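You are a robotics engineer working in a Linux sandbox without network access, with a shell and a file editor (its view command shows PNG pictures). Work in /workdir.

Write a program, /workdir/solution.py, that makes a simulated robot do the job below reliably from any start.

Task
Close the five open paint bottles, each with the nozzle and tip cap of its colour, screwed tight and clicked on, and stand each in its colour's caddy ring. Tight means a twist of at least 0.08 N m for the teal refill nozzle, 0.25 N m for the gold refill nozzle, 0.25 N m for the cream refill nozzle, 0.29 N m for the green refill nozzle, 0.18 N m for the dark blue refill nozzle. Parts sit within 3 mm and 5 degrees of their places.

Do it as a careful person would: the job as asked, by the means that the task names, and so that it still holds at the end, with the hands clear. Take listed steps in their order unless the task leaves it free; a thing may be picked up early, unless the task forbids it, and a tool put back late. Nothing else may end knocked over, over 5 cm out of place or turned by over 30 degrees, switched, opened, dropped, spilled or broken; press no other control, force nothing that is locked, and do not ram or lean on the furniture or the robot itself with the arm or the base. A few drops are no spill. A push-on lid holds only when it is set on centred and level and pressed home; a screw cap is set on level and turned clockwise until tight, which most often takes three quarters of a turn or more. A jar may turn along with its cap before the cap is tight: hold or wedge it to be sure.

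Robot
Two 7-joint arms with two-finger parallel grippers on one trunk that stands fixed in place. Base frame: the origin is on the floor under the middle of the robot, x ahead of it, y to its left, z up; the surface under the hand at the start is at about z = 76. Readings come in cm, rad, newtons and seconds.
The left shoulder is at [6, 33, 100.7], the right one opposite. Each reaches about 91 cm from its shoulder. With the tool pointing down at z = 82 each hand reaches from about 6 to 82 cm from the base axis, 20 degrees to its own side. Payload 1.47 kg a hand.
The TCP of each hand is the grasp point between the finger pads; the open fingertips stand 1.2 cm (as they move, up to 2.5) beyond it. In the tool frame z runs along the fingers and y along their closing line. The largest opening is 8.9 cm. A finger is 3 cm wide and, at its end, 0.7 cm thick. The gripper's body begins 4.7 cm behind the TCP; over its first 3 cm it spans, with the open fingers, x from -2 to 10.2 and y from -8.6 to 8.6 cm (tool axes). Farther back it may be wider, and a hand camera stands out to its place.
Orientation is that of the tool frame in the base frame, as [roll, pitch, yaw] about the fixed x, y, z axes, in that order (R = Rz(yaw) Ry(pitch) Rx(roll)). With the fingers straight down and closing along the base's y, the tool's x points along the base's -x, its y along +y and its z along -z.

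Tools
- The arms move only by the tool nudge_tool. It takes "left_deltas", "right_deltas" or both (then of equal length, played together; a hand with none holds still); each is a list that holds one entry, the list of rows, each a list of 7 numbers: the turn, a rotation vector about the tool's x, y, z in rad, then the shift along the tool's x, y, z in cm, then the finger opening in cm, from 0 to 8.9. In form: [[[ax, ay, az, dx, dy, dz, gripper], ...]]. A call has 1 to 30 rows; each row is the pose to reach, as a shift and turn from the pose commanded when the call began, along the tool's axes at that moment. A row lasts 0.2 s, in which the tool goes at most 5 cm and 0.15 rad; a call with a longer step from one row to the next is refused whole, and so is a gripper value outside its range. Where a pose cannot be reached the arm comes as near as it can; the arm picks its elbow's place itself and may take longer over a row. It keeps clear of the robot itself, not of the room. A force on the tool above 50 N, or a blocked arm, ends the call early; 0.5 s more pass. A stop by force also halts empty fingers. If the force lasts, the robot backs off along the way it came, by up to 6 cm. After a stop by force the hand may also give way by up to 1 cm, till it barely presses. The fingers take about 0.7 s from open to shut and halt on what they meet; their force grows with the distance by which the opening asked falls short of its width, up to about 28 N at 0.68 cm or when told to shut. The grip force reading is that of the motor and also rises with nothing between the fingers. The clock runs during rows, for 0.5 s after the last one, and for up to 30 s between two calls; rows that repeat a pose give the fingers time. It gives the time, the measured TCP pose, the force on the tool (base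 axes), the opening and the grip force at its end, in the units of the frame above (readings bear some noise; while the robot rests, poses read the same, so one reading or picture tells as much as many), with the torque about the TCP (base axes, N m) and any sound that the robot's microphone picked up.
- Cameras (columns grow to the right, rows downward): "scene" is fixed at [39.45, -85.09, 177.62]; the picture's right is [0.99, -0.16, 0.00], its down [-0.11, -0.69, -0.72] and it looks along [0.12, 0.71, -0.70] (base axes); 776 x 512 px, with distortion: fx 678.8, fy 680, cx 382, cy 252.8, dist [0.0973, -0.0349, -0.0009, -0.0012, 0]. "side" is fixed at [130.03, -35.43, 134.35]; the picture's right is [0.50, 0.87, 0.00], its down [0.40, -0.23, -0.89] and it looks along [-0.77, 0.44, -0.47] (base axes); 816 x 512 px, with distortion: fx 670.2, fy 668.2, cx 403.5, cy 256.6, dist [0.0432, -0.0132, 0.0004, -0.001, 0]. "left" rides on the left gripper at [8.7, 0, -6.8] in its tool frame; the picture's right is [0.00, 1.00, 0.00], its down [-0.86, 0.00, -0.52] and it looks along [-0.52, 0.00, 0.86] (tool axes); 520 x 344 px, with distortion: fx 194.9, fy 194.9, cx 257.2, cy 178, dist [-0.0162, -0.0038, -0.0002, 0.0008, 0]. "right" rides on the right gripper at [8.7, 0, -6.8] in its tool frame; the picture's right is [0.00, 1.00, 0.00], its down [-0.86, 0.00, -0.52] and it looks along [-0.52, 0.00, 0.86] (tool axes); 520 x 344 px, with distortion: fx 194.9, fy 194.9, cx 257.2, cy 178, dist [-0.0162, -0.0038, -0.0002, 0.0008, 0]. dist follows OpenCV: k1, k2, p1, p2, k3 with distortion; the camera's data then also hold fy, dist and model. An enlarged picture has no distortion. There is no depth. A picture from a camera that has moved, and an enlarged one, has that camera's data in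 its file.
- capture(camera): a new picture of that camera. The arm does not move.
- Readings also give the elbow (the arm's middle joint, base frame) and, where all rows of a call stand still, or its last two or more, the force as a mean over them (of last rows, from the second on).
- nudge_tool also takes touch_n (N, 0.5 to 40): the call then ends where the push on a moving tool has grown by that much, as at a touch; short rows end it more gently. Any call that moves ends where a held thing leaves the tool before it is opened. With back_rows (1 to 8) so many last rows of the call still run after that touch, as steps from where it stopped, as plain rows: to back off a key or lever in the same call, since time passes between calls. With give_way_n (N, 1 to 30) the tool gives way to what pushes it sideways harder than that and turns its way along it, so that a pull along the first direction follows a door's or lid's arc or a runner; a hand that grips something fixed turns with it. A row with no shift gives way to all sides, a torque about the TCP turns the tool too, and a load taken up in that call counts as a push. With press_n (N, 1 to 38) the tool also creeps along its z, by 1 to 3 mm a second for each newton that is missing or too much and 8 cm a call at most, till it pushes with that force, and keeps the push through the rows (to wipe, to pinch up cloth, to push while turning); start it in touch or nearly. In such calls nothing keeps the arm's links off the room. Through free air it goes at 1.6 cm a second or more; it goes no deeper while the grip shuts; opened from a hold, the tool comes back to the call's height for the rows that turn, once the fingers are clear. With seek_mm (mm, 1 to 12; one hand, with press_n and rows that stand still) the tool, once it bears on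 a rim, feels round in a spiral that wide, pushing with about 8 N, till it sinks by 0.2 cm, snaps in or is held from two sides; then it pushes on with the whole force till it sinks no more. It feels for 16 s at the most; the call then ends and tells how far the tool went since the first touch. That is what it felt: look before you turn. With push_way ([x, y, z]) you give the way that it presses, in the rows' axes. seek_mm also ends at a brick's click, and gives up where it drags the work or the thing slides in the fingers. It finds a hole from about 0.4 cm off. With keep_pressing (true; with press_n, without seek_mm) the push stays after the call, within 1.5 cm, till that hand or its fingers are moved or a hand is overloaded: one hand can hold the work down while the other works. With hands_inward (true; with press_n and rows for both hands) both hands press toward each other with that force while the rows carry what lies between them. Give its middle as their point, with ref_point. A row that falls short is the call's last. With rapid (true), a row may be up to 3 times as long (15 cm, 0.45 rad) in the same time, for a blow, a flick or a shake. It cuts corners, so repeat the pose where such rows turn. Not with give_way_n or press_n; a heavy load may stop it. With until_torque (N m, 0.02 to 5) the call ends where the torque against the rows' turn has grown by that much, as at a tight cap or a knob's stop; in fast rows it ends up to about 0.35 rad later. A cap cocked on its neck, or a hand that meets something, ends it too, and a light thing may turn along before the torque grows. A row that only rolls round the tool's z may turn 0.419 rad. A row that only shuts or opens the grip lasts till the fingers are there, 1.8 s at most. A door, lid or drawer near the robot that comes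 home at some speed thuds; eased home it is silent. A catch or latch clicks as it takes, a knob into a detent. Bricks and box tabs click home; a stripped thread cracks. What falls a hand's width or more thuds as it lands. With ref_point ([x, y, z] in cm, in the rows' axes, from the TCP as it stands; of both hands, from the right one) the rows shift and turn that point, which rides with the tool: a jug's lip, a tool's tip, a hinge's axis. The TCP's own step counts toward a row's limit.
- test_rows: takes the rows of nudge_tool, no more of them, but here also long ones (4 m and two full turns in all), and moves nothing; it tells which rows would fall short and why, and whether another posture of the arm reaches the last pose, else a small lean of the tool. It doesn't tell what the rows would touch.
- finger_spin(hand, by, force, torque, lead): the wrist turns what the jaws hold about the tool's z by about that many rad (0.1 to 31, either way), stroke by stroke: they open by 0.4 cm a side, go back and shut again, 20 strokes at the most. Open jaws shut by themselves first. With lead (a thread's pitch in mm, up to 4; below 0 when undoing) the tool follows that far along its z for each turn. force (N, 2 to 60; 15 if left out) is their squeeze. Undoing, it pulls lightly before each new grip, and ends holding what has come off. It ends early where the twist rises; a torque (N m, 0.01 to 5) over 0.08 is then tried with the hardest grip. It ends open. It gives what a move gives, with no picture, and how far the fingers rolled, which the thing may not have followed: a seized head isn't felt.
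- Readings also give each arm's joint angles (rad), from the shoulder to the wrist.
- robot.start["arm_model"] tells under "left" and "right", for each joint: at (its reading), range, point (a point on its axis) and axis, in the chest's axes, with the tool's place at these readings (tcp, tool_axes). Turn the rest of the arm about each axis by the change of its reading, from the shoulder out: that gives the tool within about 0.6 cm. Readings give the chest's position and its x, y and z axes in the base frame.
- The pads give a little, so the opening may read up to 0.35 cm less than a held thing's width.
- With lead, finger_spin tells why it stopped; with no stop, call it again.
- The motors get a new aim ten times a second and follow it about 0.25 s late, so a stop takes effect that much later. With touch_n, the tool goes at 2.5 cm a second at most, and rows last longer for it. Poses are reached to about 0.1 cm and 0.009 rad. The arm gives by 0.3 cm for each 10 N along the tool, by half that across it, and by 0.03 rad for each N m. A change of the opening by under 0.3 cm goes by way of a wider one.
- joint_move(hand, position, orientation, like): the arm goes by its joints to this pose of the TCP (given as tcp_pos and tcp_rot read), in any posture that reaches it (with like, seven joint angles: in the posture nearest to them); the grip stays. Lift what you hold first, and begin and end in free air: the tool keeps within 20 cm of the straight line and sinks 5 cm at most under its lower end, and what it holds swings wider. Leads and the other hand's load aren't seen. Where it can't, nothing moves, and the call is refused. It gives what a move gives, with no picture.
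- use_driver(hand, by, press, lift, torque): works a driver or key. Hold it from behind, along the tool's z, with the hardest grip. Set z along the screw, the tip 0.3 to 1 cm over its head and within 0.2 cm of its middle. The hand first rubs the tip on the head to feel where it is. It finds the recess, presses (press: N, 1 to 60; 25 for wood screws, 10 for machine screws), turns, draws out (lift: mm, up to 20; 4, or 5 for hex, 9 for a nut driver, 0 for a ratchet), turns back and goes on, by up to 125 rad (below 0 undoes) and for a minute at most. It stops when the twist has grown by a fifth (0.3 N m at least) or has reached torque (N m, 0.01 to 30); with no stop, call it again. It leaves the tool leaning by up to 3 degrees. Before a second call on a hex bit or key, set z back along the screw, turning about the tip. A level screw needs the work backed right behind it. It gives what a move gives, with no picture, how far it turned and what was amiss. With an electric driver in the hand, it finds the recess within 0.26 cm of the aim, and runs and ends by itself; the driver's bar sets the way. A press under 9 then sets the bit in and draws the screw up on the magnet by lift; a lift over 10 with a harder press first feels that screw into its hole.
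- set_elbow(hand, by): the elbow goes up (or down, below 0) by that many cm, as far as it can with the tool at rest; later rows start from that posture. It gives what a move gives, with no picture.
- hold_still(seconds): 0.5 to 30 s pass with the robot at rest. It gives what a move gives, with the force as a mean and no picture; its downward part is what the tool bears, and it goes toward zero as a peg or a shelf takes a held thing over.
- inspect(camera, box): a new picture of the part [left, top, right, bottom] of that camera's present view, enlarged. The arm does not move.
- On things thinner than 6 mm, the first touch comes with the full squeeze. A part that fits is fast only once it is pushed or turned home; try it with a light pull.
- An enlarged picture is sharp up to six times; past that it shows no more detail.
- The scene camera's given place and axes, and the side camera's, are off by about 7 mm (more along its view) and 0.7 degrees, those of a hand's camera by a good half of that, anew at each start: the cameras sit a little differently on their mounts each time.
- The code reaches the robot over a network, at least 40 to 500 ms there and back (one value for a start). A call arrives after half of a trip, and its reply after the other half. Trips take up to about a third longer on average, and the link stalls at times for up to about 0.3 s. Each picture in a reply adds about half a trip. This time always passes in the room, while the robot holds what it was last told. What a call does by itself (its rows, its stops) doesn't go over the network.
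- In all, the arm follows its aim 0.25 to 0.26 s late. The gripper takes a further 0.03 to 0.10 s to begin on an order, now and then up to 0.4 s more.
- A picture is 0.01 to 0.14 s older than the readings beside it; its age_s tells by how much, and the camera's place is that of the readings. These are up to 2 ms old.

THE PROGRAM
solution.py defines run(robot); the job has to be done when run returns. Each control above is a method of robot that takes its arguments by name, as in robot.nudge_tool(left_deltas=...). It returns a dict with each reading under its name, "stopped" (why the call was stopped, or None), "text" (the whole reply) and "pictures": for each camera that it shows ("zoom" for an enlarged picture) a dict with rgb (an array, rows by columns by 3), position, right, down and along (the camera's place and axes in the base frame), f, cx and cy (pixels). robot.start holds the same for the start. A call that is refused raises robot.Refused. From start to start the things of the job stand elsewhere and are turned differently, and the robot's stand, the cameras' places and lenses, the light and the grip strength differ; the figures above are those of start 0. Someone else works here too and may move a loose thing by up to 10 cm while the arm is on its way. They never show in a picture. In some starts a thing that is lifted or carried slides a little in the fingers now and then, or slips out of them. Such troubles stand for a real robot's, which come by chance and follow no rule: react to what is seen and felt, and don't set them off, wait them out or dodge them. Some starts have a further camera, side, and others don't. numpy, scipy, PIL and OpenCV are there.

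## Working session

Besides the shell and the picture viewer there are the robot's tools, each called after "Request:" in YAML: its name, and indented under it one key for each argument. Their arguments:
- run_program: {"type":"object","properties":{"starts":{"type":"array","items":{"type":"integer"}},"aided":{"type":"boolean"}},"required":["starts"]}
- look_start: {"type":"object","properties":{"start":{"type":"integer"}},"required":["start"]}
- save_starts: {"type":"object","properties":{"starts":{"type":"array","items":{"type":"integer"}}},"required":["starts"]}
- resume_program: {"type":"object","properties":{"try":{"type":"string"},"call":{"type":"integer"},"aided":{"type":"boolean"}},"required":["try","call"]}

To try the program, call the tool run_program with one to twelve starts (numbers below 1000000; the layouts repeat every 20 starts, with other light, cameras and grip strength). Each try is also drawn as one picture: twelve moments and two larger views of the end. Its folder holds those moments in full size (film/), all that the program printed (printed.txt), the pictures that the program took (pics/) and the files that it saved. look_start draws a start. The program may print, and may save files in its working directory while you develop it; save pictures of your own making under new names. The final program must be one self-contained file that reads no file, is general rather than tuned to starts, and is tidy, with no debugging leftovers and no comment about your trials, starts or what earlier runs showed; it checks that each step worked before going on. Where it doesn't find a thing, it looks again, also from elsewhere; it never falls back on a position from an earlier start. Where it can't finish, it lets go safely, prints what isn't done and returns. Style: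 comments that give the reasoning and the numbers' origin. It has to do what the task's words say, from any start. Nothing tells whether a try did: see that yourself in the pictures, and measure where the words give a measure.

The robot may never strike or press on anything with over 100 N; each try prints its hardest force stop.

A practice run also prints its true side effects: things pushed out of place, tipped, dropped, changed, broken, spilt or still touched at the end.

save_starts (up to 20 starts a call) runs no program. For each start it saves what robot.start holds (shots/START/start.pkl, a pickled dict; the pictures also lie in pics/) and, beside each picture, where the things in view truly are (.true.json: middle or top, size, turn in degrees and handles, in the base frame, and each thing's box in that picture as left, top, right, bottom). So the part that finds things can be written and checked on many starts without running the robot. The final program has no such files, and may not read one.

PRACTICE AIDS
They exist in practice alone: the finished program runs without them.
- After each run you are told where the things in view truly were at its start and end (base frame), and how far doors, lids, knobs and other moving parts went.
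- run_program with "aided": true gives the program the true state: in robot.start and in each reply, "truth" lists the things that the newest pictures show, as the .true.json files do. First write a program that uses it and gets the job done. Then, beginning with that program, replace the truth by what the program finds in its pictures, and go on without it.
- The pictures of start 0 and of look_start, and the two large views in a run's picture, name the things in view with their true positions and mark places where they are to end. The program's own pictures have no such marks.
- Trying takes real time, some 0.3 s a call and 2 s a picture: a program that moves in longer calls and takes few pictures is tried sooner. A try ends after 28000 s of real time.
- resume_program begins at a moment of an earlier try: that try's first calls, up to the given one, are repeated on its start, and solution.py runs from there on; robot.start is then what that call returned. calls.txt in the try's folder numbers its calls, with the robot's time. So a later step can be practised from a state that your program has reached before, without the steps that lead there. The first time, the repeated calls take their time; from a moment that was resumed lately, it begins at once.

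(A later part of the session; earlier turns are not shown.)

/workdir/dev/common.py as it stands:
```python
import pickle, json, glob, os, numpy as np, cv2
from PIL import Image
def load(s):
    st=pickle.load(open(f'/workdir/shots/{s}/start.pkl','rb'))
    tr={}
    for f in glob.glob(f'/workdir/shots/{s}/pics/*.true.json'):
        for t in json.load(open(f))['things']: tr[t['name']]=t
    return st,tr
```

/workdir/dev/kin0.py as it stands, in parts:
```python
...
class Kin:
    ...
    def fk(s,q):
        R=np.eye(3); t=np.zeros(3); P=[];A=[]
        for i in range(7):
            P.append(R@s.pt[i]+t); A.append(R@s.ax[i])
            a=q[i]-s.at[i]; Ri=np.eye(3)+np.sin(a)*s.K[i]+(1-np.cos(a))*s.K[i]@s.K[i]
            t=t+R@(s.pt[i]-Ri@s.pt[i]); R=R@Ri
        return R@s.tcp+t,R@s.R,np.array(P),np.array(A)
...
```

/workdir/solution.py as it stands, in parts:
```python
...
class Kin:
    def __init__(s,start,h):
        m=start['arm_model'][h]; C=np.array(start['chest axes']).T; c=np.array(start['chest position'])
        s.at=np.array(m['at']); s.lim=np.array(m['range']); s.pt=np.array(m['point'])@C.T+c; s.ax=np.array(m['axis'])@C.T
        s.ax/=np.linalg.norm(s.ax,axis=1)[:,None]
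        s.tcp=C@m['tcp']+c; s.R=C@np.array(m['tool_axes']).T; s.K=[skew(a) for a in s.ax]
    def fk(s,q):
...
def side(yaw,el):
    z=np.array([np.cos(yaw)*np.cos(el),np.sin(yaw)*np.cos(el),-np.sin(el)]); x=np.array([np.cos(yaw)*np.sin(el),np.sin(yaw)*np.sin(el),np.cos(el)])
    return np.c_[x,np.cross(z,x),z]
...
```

View /workdir/v/a.png

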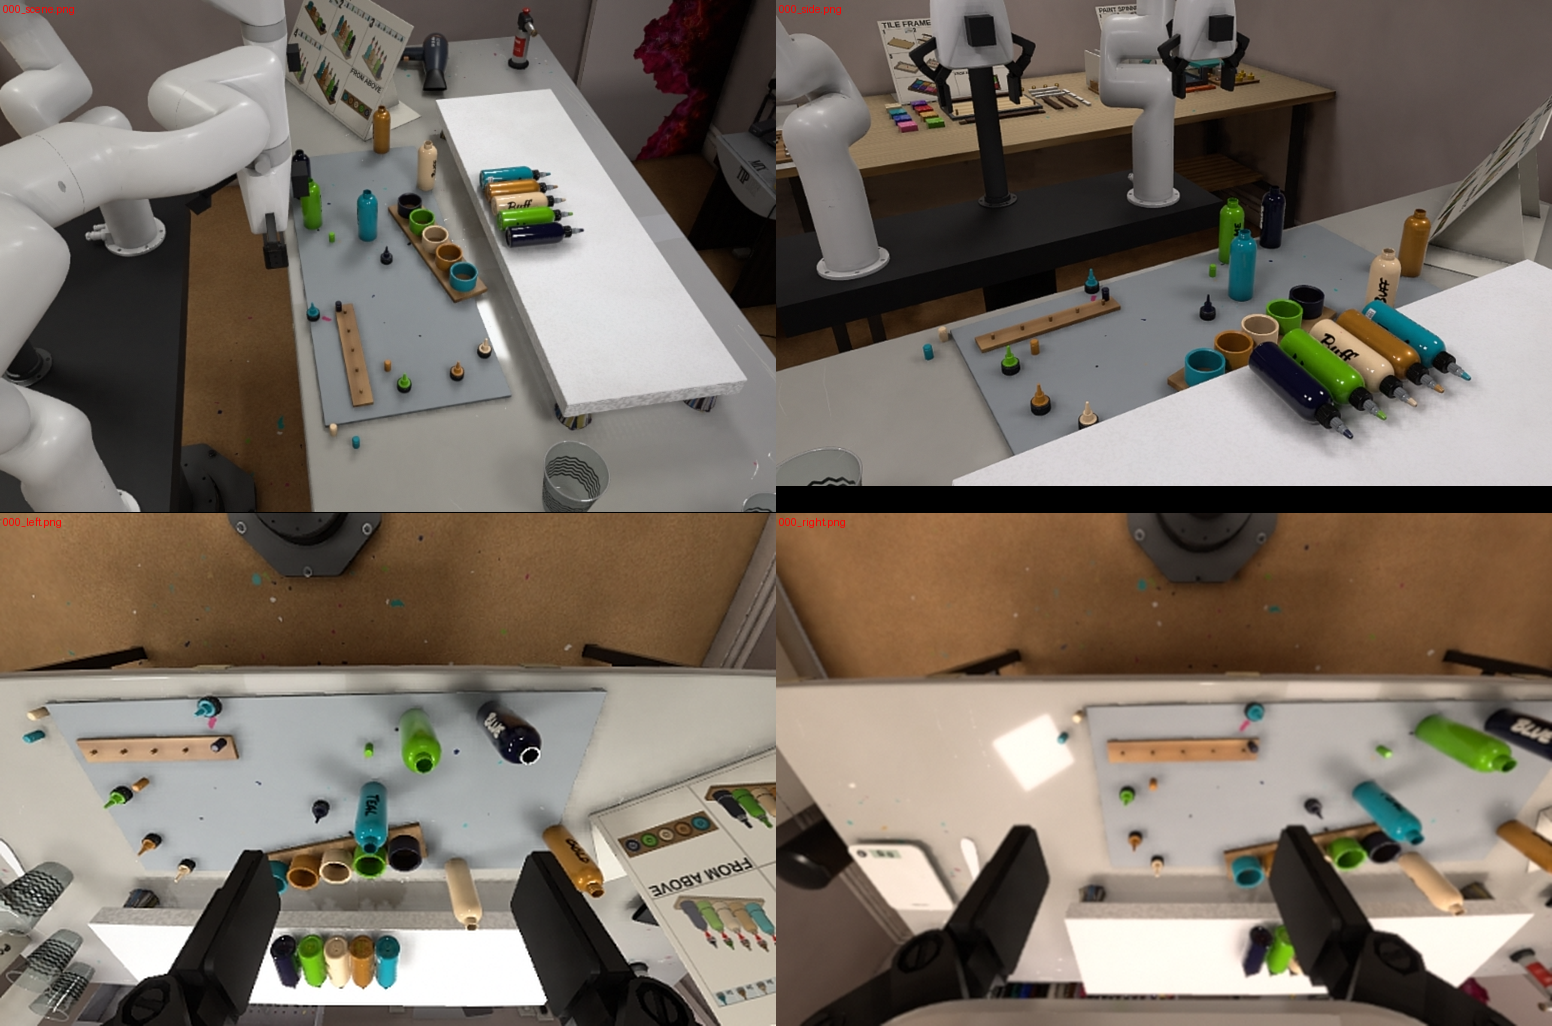

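```bash
cd /workdir; cat > /tmp/a.py <<'E'
import sys; sys.path.insert(0,'dev')
from common import *; from kin0 import *
np.set_printoptions(precision=2,suppress=True,linewidth=150)
st,tr=load(0)
for h in ('left','right'):
    k=Kin(st,h); t,R,P,A=k.fk(np.zeros(7)); print(h,t,R.T); print(np.c_[P,A,k.lim])
print({k:v for k,v in st['pictures']['left'].items() if k!='rgb'})
for s in range(20):
    st,tr=load(s)
    print(s,[round(x) for x in st['left_tcp_pos']+st['right_tcp_pos']],tr['bottle caddy']['centre'],tr['bottle caddy']['yaw'],len(tr))
    for n,t in tr.items():
        if t['tilt']>3: print('     ',{k:v for k,v in t.items() if k not in('box','size')})
E
python /tmp/a.py
```

```text
left [ -4.11  32.99 188.93] [[-1.  0. -0.]
 [-0. -1.  0.]
 [-0.  0.  1.]]
[[  6.    32.99 100.71   0.     0.    -1.    -3.05   3.05]
 [  6.    32.99 100.71   0.     1.     0.    -2.02   2.06]
 [  5.99  32.99 130.02   0.     0.    -1.    -3.05   3.05]
 [ 11.25  32.99 130.01   0.     1.    -0.    -0.05   3.16]
 [  3.49  32.98 164.25   0.    -0.    -1.    -3.05   3.05]
 [  3.49  32.98 164.25   0.     1.    -0.    -1.66   3.11]
 [ -4.11  32.99 173.95   0.    -0.    -1.    -3.05   3.05]]
right [ -4.12 -33.   188.94] [[-1.  0.  0.]
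 [-0. -1.  0.]
 [ 0.  0.  1.]]
[[  5.98 -33.01 100.71   0.     0.     1.    -3.05   3.05]
 [  5.98 -33.01 100.71   0.     1.     0.    -2.02   2.06]
 [  5.98 -33.01 130.02   0.     0.     1.    -3.05   3.05]
 [ 11.23 -33.01 130.01   0.     1.    -0.    -0.05   3.16]
 [  3.48 -33.   164.26   0.     0.     1.    -3.05   3.05]
 [  3.48 -33.   164.26   0.     1.    -0.    -1.66   3.11]
 [ -4.13 -33.   173.96   0.     0.     1.    -3.05   3.05]]
{'position': array([ 30.52,  24.6 , 115.53]), 'right': array([-0.,  1.,  0.]), 'down': array([0.86, 0.  , 0.52]), 'along': array([ 0.52,  0.  , -0.86]), 'f': 194.9, 'cx': 257.2, 'cy': 178.0, 'fy': 194.9, 'dist': array([-0.02, -0.  , -0.  ,  0.  ,  0.  ]), 'model': 'radial', 'age_s': 0.044}
0 [39, 24, 109, 37, -12, 111] [69.4, 15.6, 79.0] 105.0 16
1 [43, 17, 107, 37, -14, 111] [63.0, 5.0, 79.0] -90.0 16
      {'name': 'gold refill bottle', 'centre': [65.0, 49.2, 78.2], 'yaw': 167.0, 'tilt': 90, 'foot_top_z': [75.4, 81.0]}
2 [42, 19, 108, 43, -16, 101] [66.5, 11.0, 79.0] 99.0 16
      {'name': 'dark blue refill bottle', 'centre': [48.0, 58.4, 78.2], 'yaw': 177.0, 'tilt': 90, 'foot_top_z': [75.3, 81.1]}
      {'name': 'gold refill nozzle', 'centre': [75.7, -15.8, 76.9], 'yaw': -139.0, 'tilt': 111, 'foot_top_z': [74.8, 79.0]}
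3 [40, 23, 103, 36, -15, 109] [68.6, 10.9, 79.0] -92.0 16
      {'name': 'cream refill nozzle', 'centre': [81.3, 3.5, 76.9], 'yaw': -111.0, 'tilt': 111, 'foot_top_z': [74.5, 79.3]}
4 [34, 20, 112, 38, -7, 108] [73.0, 15.0, 79.0] -90.0 16
      {'name': 'cream refill bottle', 'centre': [82.1, 26.6, 82.6], 'yaw': -78.0, 'tilt': 11, 'foot_top_z': [76.1, 89.1]}
5 [43, 18, 108, 37, -13, 108] [62.2, 6.1, 79.0] -90.0 16
6 [37, 12, 110, 43, -28, 107] [67.3, -4.0, 79.0] -89.0 16
      {'name': 'green refill bottle', 'centre': [48.0, 39.8, 78.2], 'yaw': 18.0, 'tilt': 90, 'foot_top_z': [75.1, 81.2]}
7 [44, 15, 104, 36, -15, 110] [62.6, -6.2, 79.0] -88.0 16
      {'name': 'dark blue refill bottle', 'centre': [48.9, 40.5, 78.2], 'yaw': 2.0, 'tilt': 90, 'foot_top_z': [75.3, 81.1]}
8 [39, 5, 106, 38, -26, 111] [63.0, -5.0, 79.0] -90.0 16
      {'name': 'gold refill nozzle', 'centre': [62.3, -48.9, 76.9], 'yaw': -9.0, 'tilt': 111, 'foot_top_z': [74.8, 79.0]}
9 [43, 16, 105, 34, -20, 112] [73.0, 5.0, 79.0] -90.0 16
10 [50, 8, 109, 42, -33, 106] [67.8, -9.3, 79.0] -85.0 16
      {'name': 'dark blue tip cap', 'centre': [59.3, -44.7, 76.6], 'yaw': 179.0, 'tilt': 88, 'foot_top_z': [75.8, 77.5]}
11 [39, 4, 108, 46, -35, 102] [70.1, -2.6, 79.0] 86.0 16
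12 [38, 7, 108, 42, -33, 107] [64.1, -5.2, 79.0] -91.0 16
      {'name': 'cream refill nozzle', 'centre': [76.8, -11.2, 76.9], 'yaw': -84.0, 'tilt': 111, 'foot_top_z': [74.8, 79.0]}
13 [41, 21, 104, 42, -20, 102] [63.0, 5.0, 79.0] -90.0 16
      {'name': 'dark blue refill bottle', 'centre': [49.2, 51.2, 78.2], 'yaw': -178.0, 'tilt': 90, 'foot_top_z': [75.6, 80.8]}
      {'name': 'dark blue refill nozzle', 'centre': [55.4, -38.1, 76.9], 'yaw': -21.0, 'tilt': 111, 'foot_top_z': [74.5, 79.3]}
14 [40, 23, 109, 37, -13, 109] [73.8, -1.4, 79.0] 89.0 16
      {'name': 'teal refill bottle', 'centre': [49.5, 47.8, 78.2], 'yaw': -175.0, 'tilt': 90, 'foot_top_z': [75.7, 80.7]}
      {'name': 'cream refill bottle', 'centre': [68.7, 44.2, 78.2], 'yaw': 166.0, 'tilt': 90, 'foot_top_z': [75.1, 81.3]}
      {'name': 'gold refill nozzle', 'centre': [67.0, -43.6, 76.9], 'yaw': 51.0, 'tilt': 111, 'foot_top_z': [74.8, 79.0]}
15 [43, 16, 107, 42, -19, 104] [68.0, 0.0, 79.0] -90.0 16
      {'name': 'gold refill bottle', 'centre': [76.9, 26.3, 82.6], 'yaw': 178.0, 'tilt': 16, 'foot_top_z': [76.1, 89.1]}
      {'name': 'dark blue refill bottle', 'centre': [51.1, 46.4, 78.2], 'yaw': -180.0, 'tilt': 90, 'foot_top_z': [75.1, 81.3]}
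16 [41, 22, 105, 37, -12, 109] [58.0, 10.0, 79.0] -90.0 16
      {'name': 'cream refill bottle', 'centre': [66.9, 41.2, 82.6], 'yaw': -116.0, 'tilt': 17, 'foot_top_z': [75.9, 89.3]}
17 [42, 19, 106, 41, -21, 105] [62.6, 4.1, 79.0] -91.0 16
      {'name': 'cream refill nozzle', 'centre': [70.7, -27.0, 78.4], 'yaw': 77.0, 'tilt': 20, 'foot_top_z': [75.9, 80.8]}
18 [40, 23, 108, 37, -12, 108] [63.8, 10.4, 79.0] -89.0 16
      {'name': 'gold refill bottle', 'centre': [64.0, 57.1, 78.2], 'yaw': -179.0, 'tilt': 90, 'foot_top_z': [75.2, 81.2]}
19 [49, 45, 109, 45, -11, 104] [67.2, 17.3, 79.0] 90.0 16
```

```bash
mkdir -p /workdir/src && cd /workdir && cat > src/10_kin.py <<'E'
# ---------------------------------------------------------------- geometry

def unit(v):
    v = np.asarray(v, float)
    return v / np.maximum(np.linalg.norm(v, axis=-1, keepdims=True), 1e-9)


def norm(v):
    return np.linalg.norm(v, axis=-1)


def apply(R, v):
    return (R @ np.asarray(v, float)[..., None])[..., 0]


def inverse(R):
    return np.swapaxes(R, -1, -2)


def rotation(w):
    """Rotation matrices of rotation vectors, in any batch shape."""
    w = np.array(w, float)
    return Rotation.from_rotvec(w.reshape(-1, 3)).as_matrix().reshape(w.shape + (3,))


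def rotvec(R):
    q = Rotation.from_matrix(np.array(R).reshape(-1, 3, 3))
    return q.as_rotvec().reshape(np.shape(R)[:-1])


def heading(yaw):
    return np.stack([np.cos(yaw), np.sin(yaw), 0 * yaw], -1)


def swing(a, b):
    """The shortest rotation that takes direction a to direction b."""
    c = np.cross(a, b)
    return rotation(unit(c) * np.arctan2(norm(c), np.sum(a * b, -1))[..., None])


def tool_axes(yaw, lean, roll=0.):
    """Tool leaning from straight down toward `yaw`; with no roll its camera is on that side."""
    yaw, lean, roll = (np.asarray(a, float)[..., None] for a in np.broadcast_arrays(yaw, lean, roll))
    return (rotation(UP * yaw) @ rotation([0, -1, 0] * lean) @ np.diag([1., -1, -1])
            @ rotation(UP * roll))


def between(p0, R0, p1, R1, s):
    """Poses at the fractions s of a straight move; s becomes the last batch axis."""
    s = np.asarray(s)[:, None]
    w = rotvec(inverse(R0) @ R1)[..., None, :]
    return (p0[..., None, :] + s * (p1 - p0)[..., None, :], R0[..., None, :, :] @ rotation(s * w))


class Arm:
    """Kinematics of one arm, from the model that the robot gives; works on batches."""

    def __init__(self, start, hand):
        model = start['arm_model'][hand]
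        chest, origin = np.array(start['chest axes']).T, np.array(start['chest position'])
        self.side = 1 if hand == 'left' else -1
        self.at, self.range = np.array(model['at']), np.array(model['range'])
        self.points = np.array(model['point']) @ chest.T + origin
        self.axes = unit(np.array(model['axis']) @ chest.T)
        self.tcp = chest @ model['tcp'] + origin
        self.tool = Rotation.from_matrix(chest @ np.array(model['tool_axes']).T).as_matrix()
        self.skew = np.cross(np.eye(3), self.axes[:, None, :])
        self.shoulder = self.points[0]

    def forward(self, q):
        """TCP, tool axes, and each joint's point and axis."""
        q = np.asarray(q, float)
        R, t = np.broadcast_to(np.eye(3), q.shape[:-1] + (3, 3)), np.zeros(q.shape[:-1] + (3,))
        points, axes = [], []
        for i, K in enumerate(self.skew):
            points.append(R @ self.points[i] + t)
            axes.append(R @ self.axes[i])
            a = (q[..., i] - self.at[i])[..., None, None]
            R = R @ (np.eye(3) + np.sin(a) * K + (1 - np.cos(a)) * (K @ K))
            t = points[-1] - R @ self.points[i]
        return R @ self.tcp + t, R @ self.tool, np.stack(points, -2), np.stack(axes, -2)

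    def _step(self, q, p, R, drift=0.):
        """One least-motion step toward a pose (30 cm count as one radian), and the error before it."""
        tcp, now, points, axes = self.forward(q)
        turn = .5 * np.cross(inverse(now), inverse(R)).sum(-2)
        J = inverse(np.concatenate([np.cross(axes, tcp[..., None, :] - points) / 30, axes], -1))
        error = np.concatenate([(p - tcp) / 30, turn], -1)
        drift = drift + 0 * q
        wanted = (error - apply(J, drift))[..., None]
        dq = drift + (inverse(J) @ np.linalg.solve(J @ inverse(J) + 1e-3 * np.eye(6), wanted))[..., 0]
        dq *= np.minimum(1, .5 / (np.abs(dq).max(-1, keepdims=True) + 1e-9))
        flipped = np.sum(now * R, (-1, -2)) < 0
        return np.clip(q + dq, self.range[:, 0] + .04, self.range[:, 1] - .04), norm(error) + flipped

    def strain(self, q):
        """How awkward a posture is: joints near their ends, the elbow low, inward or stretched."""
        elbow = self.forward(q)[2][..., 3, :] - self.shoulder
        spare = np.minimum(q - self.range[:, 0], self.range[:, 1] - q)
        return (20 * (np.maximum(.4 - spare, 0) ** 2).sum(-1) + np.maximum(14 - elbow[..., 2], 0) / 8
                + np.maximum(-self.side * elbow[..., 1] - 6, 0) / 15 + 2 * np.maximum(.8 - q[..., 3], 0))

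    def postures(self, p, R):
        """Several postures for each pose (last batch axis), and their strain: inf where out of reach."""
        p, R = p[..., None, :], R[..., None, :, :]
        seeds = np.array([[0, .1, 0, 1.7, 0, 1.3, 0], [-.7, .4, .8, 1.8, -.5, 1.2, 0],
                          [-.7, .5, .8, 2.1, -1.7, 1., 0], [.5, .4, -.6, 2.1, 1.7, 1., 0],
                          [0, .3, 0, 1.9, 0, -.3, 0]]) + 0 * p[..., :1]
        out = p - self.shoulder
        seeds[..., 0] -= self.side * np.arctan2(out[..., 1], out[..., 0])
        rest = inverse(self.forward(seeds)[1]) @ R
        seeds[..., 6] = -self.side * np.arctan2(rest[..., 1, 0] - rest[..., 0, 1], rest[..., 0, 0] + rest[..., 1, 1])
        q = seeds = np.clip(seeds, self.range[:, 0] + .4, self.range[:, 1] - .4)
        for i in range(20):
            q, error = self._step(q, p, R, .15 * (seeds - q) * (i < 13))
        return q, np.where(error < .004, self.strain(q), np.inf)

    def follow(self, q, P, R):
        """The postures along rows of poses, tracked with least joint motion as the arm does it."""
        path, ok = [], True
        for k in range(P.shape[-2]):
            for _ in range(4):
                q, error = self._step(q, P[..., k, :], R[..., k, :, :])
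            path.append(q)
            ok = ok & (error < .006)
        return np.stack(path, -2), ok
E
cat > src/00_head.py <<'E'
import cv2
import numpy as np
from scipy import ndimage
from scipy.optimize import linear_sum_assignment
from scipy.spatial.transform import Rotation

UP = np.array([0., 0., 1.])
HANDS = ('left', 'right')
CAMERA_AT = np.array([8.7, 0, -6.8])
E
cat > dev/build.py <<'E'
import sys
def build(parts,out='/workdir/solution.py'):
    open(out,'w').write('\n\n'.join(open('/workdir/'+p).read().rstrip('\n')+'\n' for p in parts))
if __name__=='__main__': build(sys.argv[1:])
E
cat > dev/s1.py <<'E'
import pickle, time
def run(robot):
    arms={h:Arm(robot.start,h) for h in HANDS}; r=robot.start; pics=[]; log=open('log.txt','w'); t0=time.time()
    def go(h,p,R):
        q,c=arms[h].postures(np.array(p,float),R); k=np.argmin(c)
        r=robot.joint_move(hand=h,position=[float(x) for x in p],orientation=[float(x) for x in Rotation.from_matrix(R).as_euler('xyz')],like=[float(x) for x in q[k]])
        print(h,r['t'],np.round(c,2),np.round(q[k],2),r[h+'_joint angles'],np.round(r[h+'_tcp_pos']-np.array(p),2),r['stopped'],file=log)
        return r
    def park(h):
        s=arms[h].side; return go(h,[24,s*44,112],tool_axes(s*.3,0))
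    try:
        park('right')
        for h in HANDS:
            s=arms[h].side
            for x,y,yaw,lean,roll in STATIONS:
                R=tool_axes(np.radians(s*yaw),np.radians(lean),np.radians(s*roll))
                r=go(h,[x,s*y,111],R)
                for box in ([30,0,290,172],[230,0,490,172],None):
                    z=robot.inspect(camera=h,box=box) if box else robot.capture(camera=h)
                    p=z['pictures']['zoom' if box else h]
                    pics.append(dict(p,hand=h,zoom=bool(box),truth=z.get('truth'),state={k:v for k,v in r.items() if k.startswith(HANDS)}))
                    pics[-1]['rgb']=cv2.imencode('.png',p['rgb'])[1]
            park(h)
    except Exception as e: print(repr(e))
    print('real',time.time()-t0)
    pickle.dump(pics,open('survey.pkl','wb'))
STATIONS=[(34,38,0,25,0),(50,40,0,18,35),(64,36,0,12,-20),(64,10,0,12,30),(50,8,0,18,-35),(34,6,0,28,0)]
E
cat > /tmp/a.py <<'E'
import sys,time; sys.path.insert(0,'dev')
from common import *
for f in ['src/00_head.py','src/10_kin.py','dev/s1.py']: exec(open(f).read())
np.set_printoptions(precision=2,suppress=True,linewidth=150)
st,tr=load(0)
for h in HANDS:
    a=Arm(st,h); s=a.side
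    print(a.forward(st[h+'_joint angles'])[0],st[h+'_tcp_pos'])
    for x,y,yaw,lean,roll in STATIONS:
        R=tool_axes(np.radians(s*yaw),np.radians(lean),np.radians(s*roll)); t=time.time()
        q,c=a.postures(np.array([x,s*y,111.]),R); print(c,q[np.argmin(c)],np.array([x,s*y,111.])+R@CAMERA_AT,round(time.time()-t,3))
P=np.random.uniform([35,-40,80],[80,20,90],(500,3)); R=tool_axes(np.random.uniform(-1,1,500),np.random.uniform(0,1,500),np.random.uniform(-3,3,500))
t=time.time(); q,c=a.postures(P,R); print(time.time()-t,np.isfinite(c).mean(0),np.isfinite(c).any(1).mean())
E
python /tmp/a.py
```

```text
[ 39.26  24.45 108.66] [39.28, 24.5, 108.69]
[0.   0.23 0.   0.53 0.  ] [-0.18 -1.03 -0.04  2.54  0.06  1.21 -0.22] [ 39.01  38.   120.84] 0.017
[0. 0. 0. 0. 0.] [-0.16 -0.35 -0.02  2.09  0.05  1.1  -0.81] [ 54.68  35.01 119.67] 0.018
[0. 0. 0. 0. 0.] [-0.06  0.19 -0.    1.45  0.01  1.29  0.29] [ 70.58  38.98 119.35] 0.019
[0.03 0.   0.   0.63 0.04] [-0.14  0.5   0.83  1.16 -0.48  1.45  0.09] [ 69.96   5.65 119.22] 0.017
[0. 0. 0. 0. 0.] [ 0.54 -0.12  0.05  1.85 -0.18  1.15  1.25] [ 54.68  12.99 119.67] 0.013
[0. 0. 0. 0. 0.] [ 0.75 -0.56  0.17  2.27 -0.32  1.13  1.01] [ 38.49   6.   121.09] 0.012
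[ 37.16 -12.34 110.92] [37.16, -12.39, 110.85]
[0.   0.23 0.   0.53 0.  ] [-0.18 -1.03 -0.04  2.54  0.06  1.21 -0.22] [ 39.01 -38.   120.84] 0.012
[0. 0. 0. 0. 0.] [-0.16 -0.35 -0.02  2.09  0.05  1.1  -0.81] [ 54.68 -35.01 119.67] 0.011
[0. 0. 0. 0. 0.] [-0.06  0.19 -0.    1.45  0.01  1.29  0.29] [ 70.58 -38.98 119.35] 0.011
[0.03 0.   0.   0.63 0.04] [-0.14  0.5   0.83  1.16 -0.48  1.45  0.09] [ 69.96  -5.65 119.22] 0.012
[0. 0. 0. 0. 0.] [ 0.54 -0.12  0.05  1.85 -0.18  1.15  1.25] [ 54.68 -12.99 119.67] 0.011
[0. 0. 0. 0. 0.] [ 0.75 -0.56  0.17  2.27 -0.32  1.13  1.01] [ 38.49  -6.   121.09] 0.017
0.4087071418762207 [0.8  0.82 0.79 0.78 0.83] 0.904
```

```bash
cd /workdir; python dev/build.py src/00_head.py src/10_kin.py dev/s1.py
```

```text
(no output)
```

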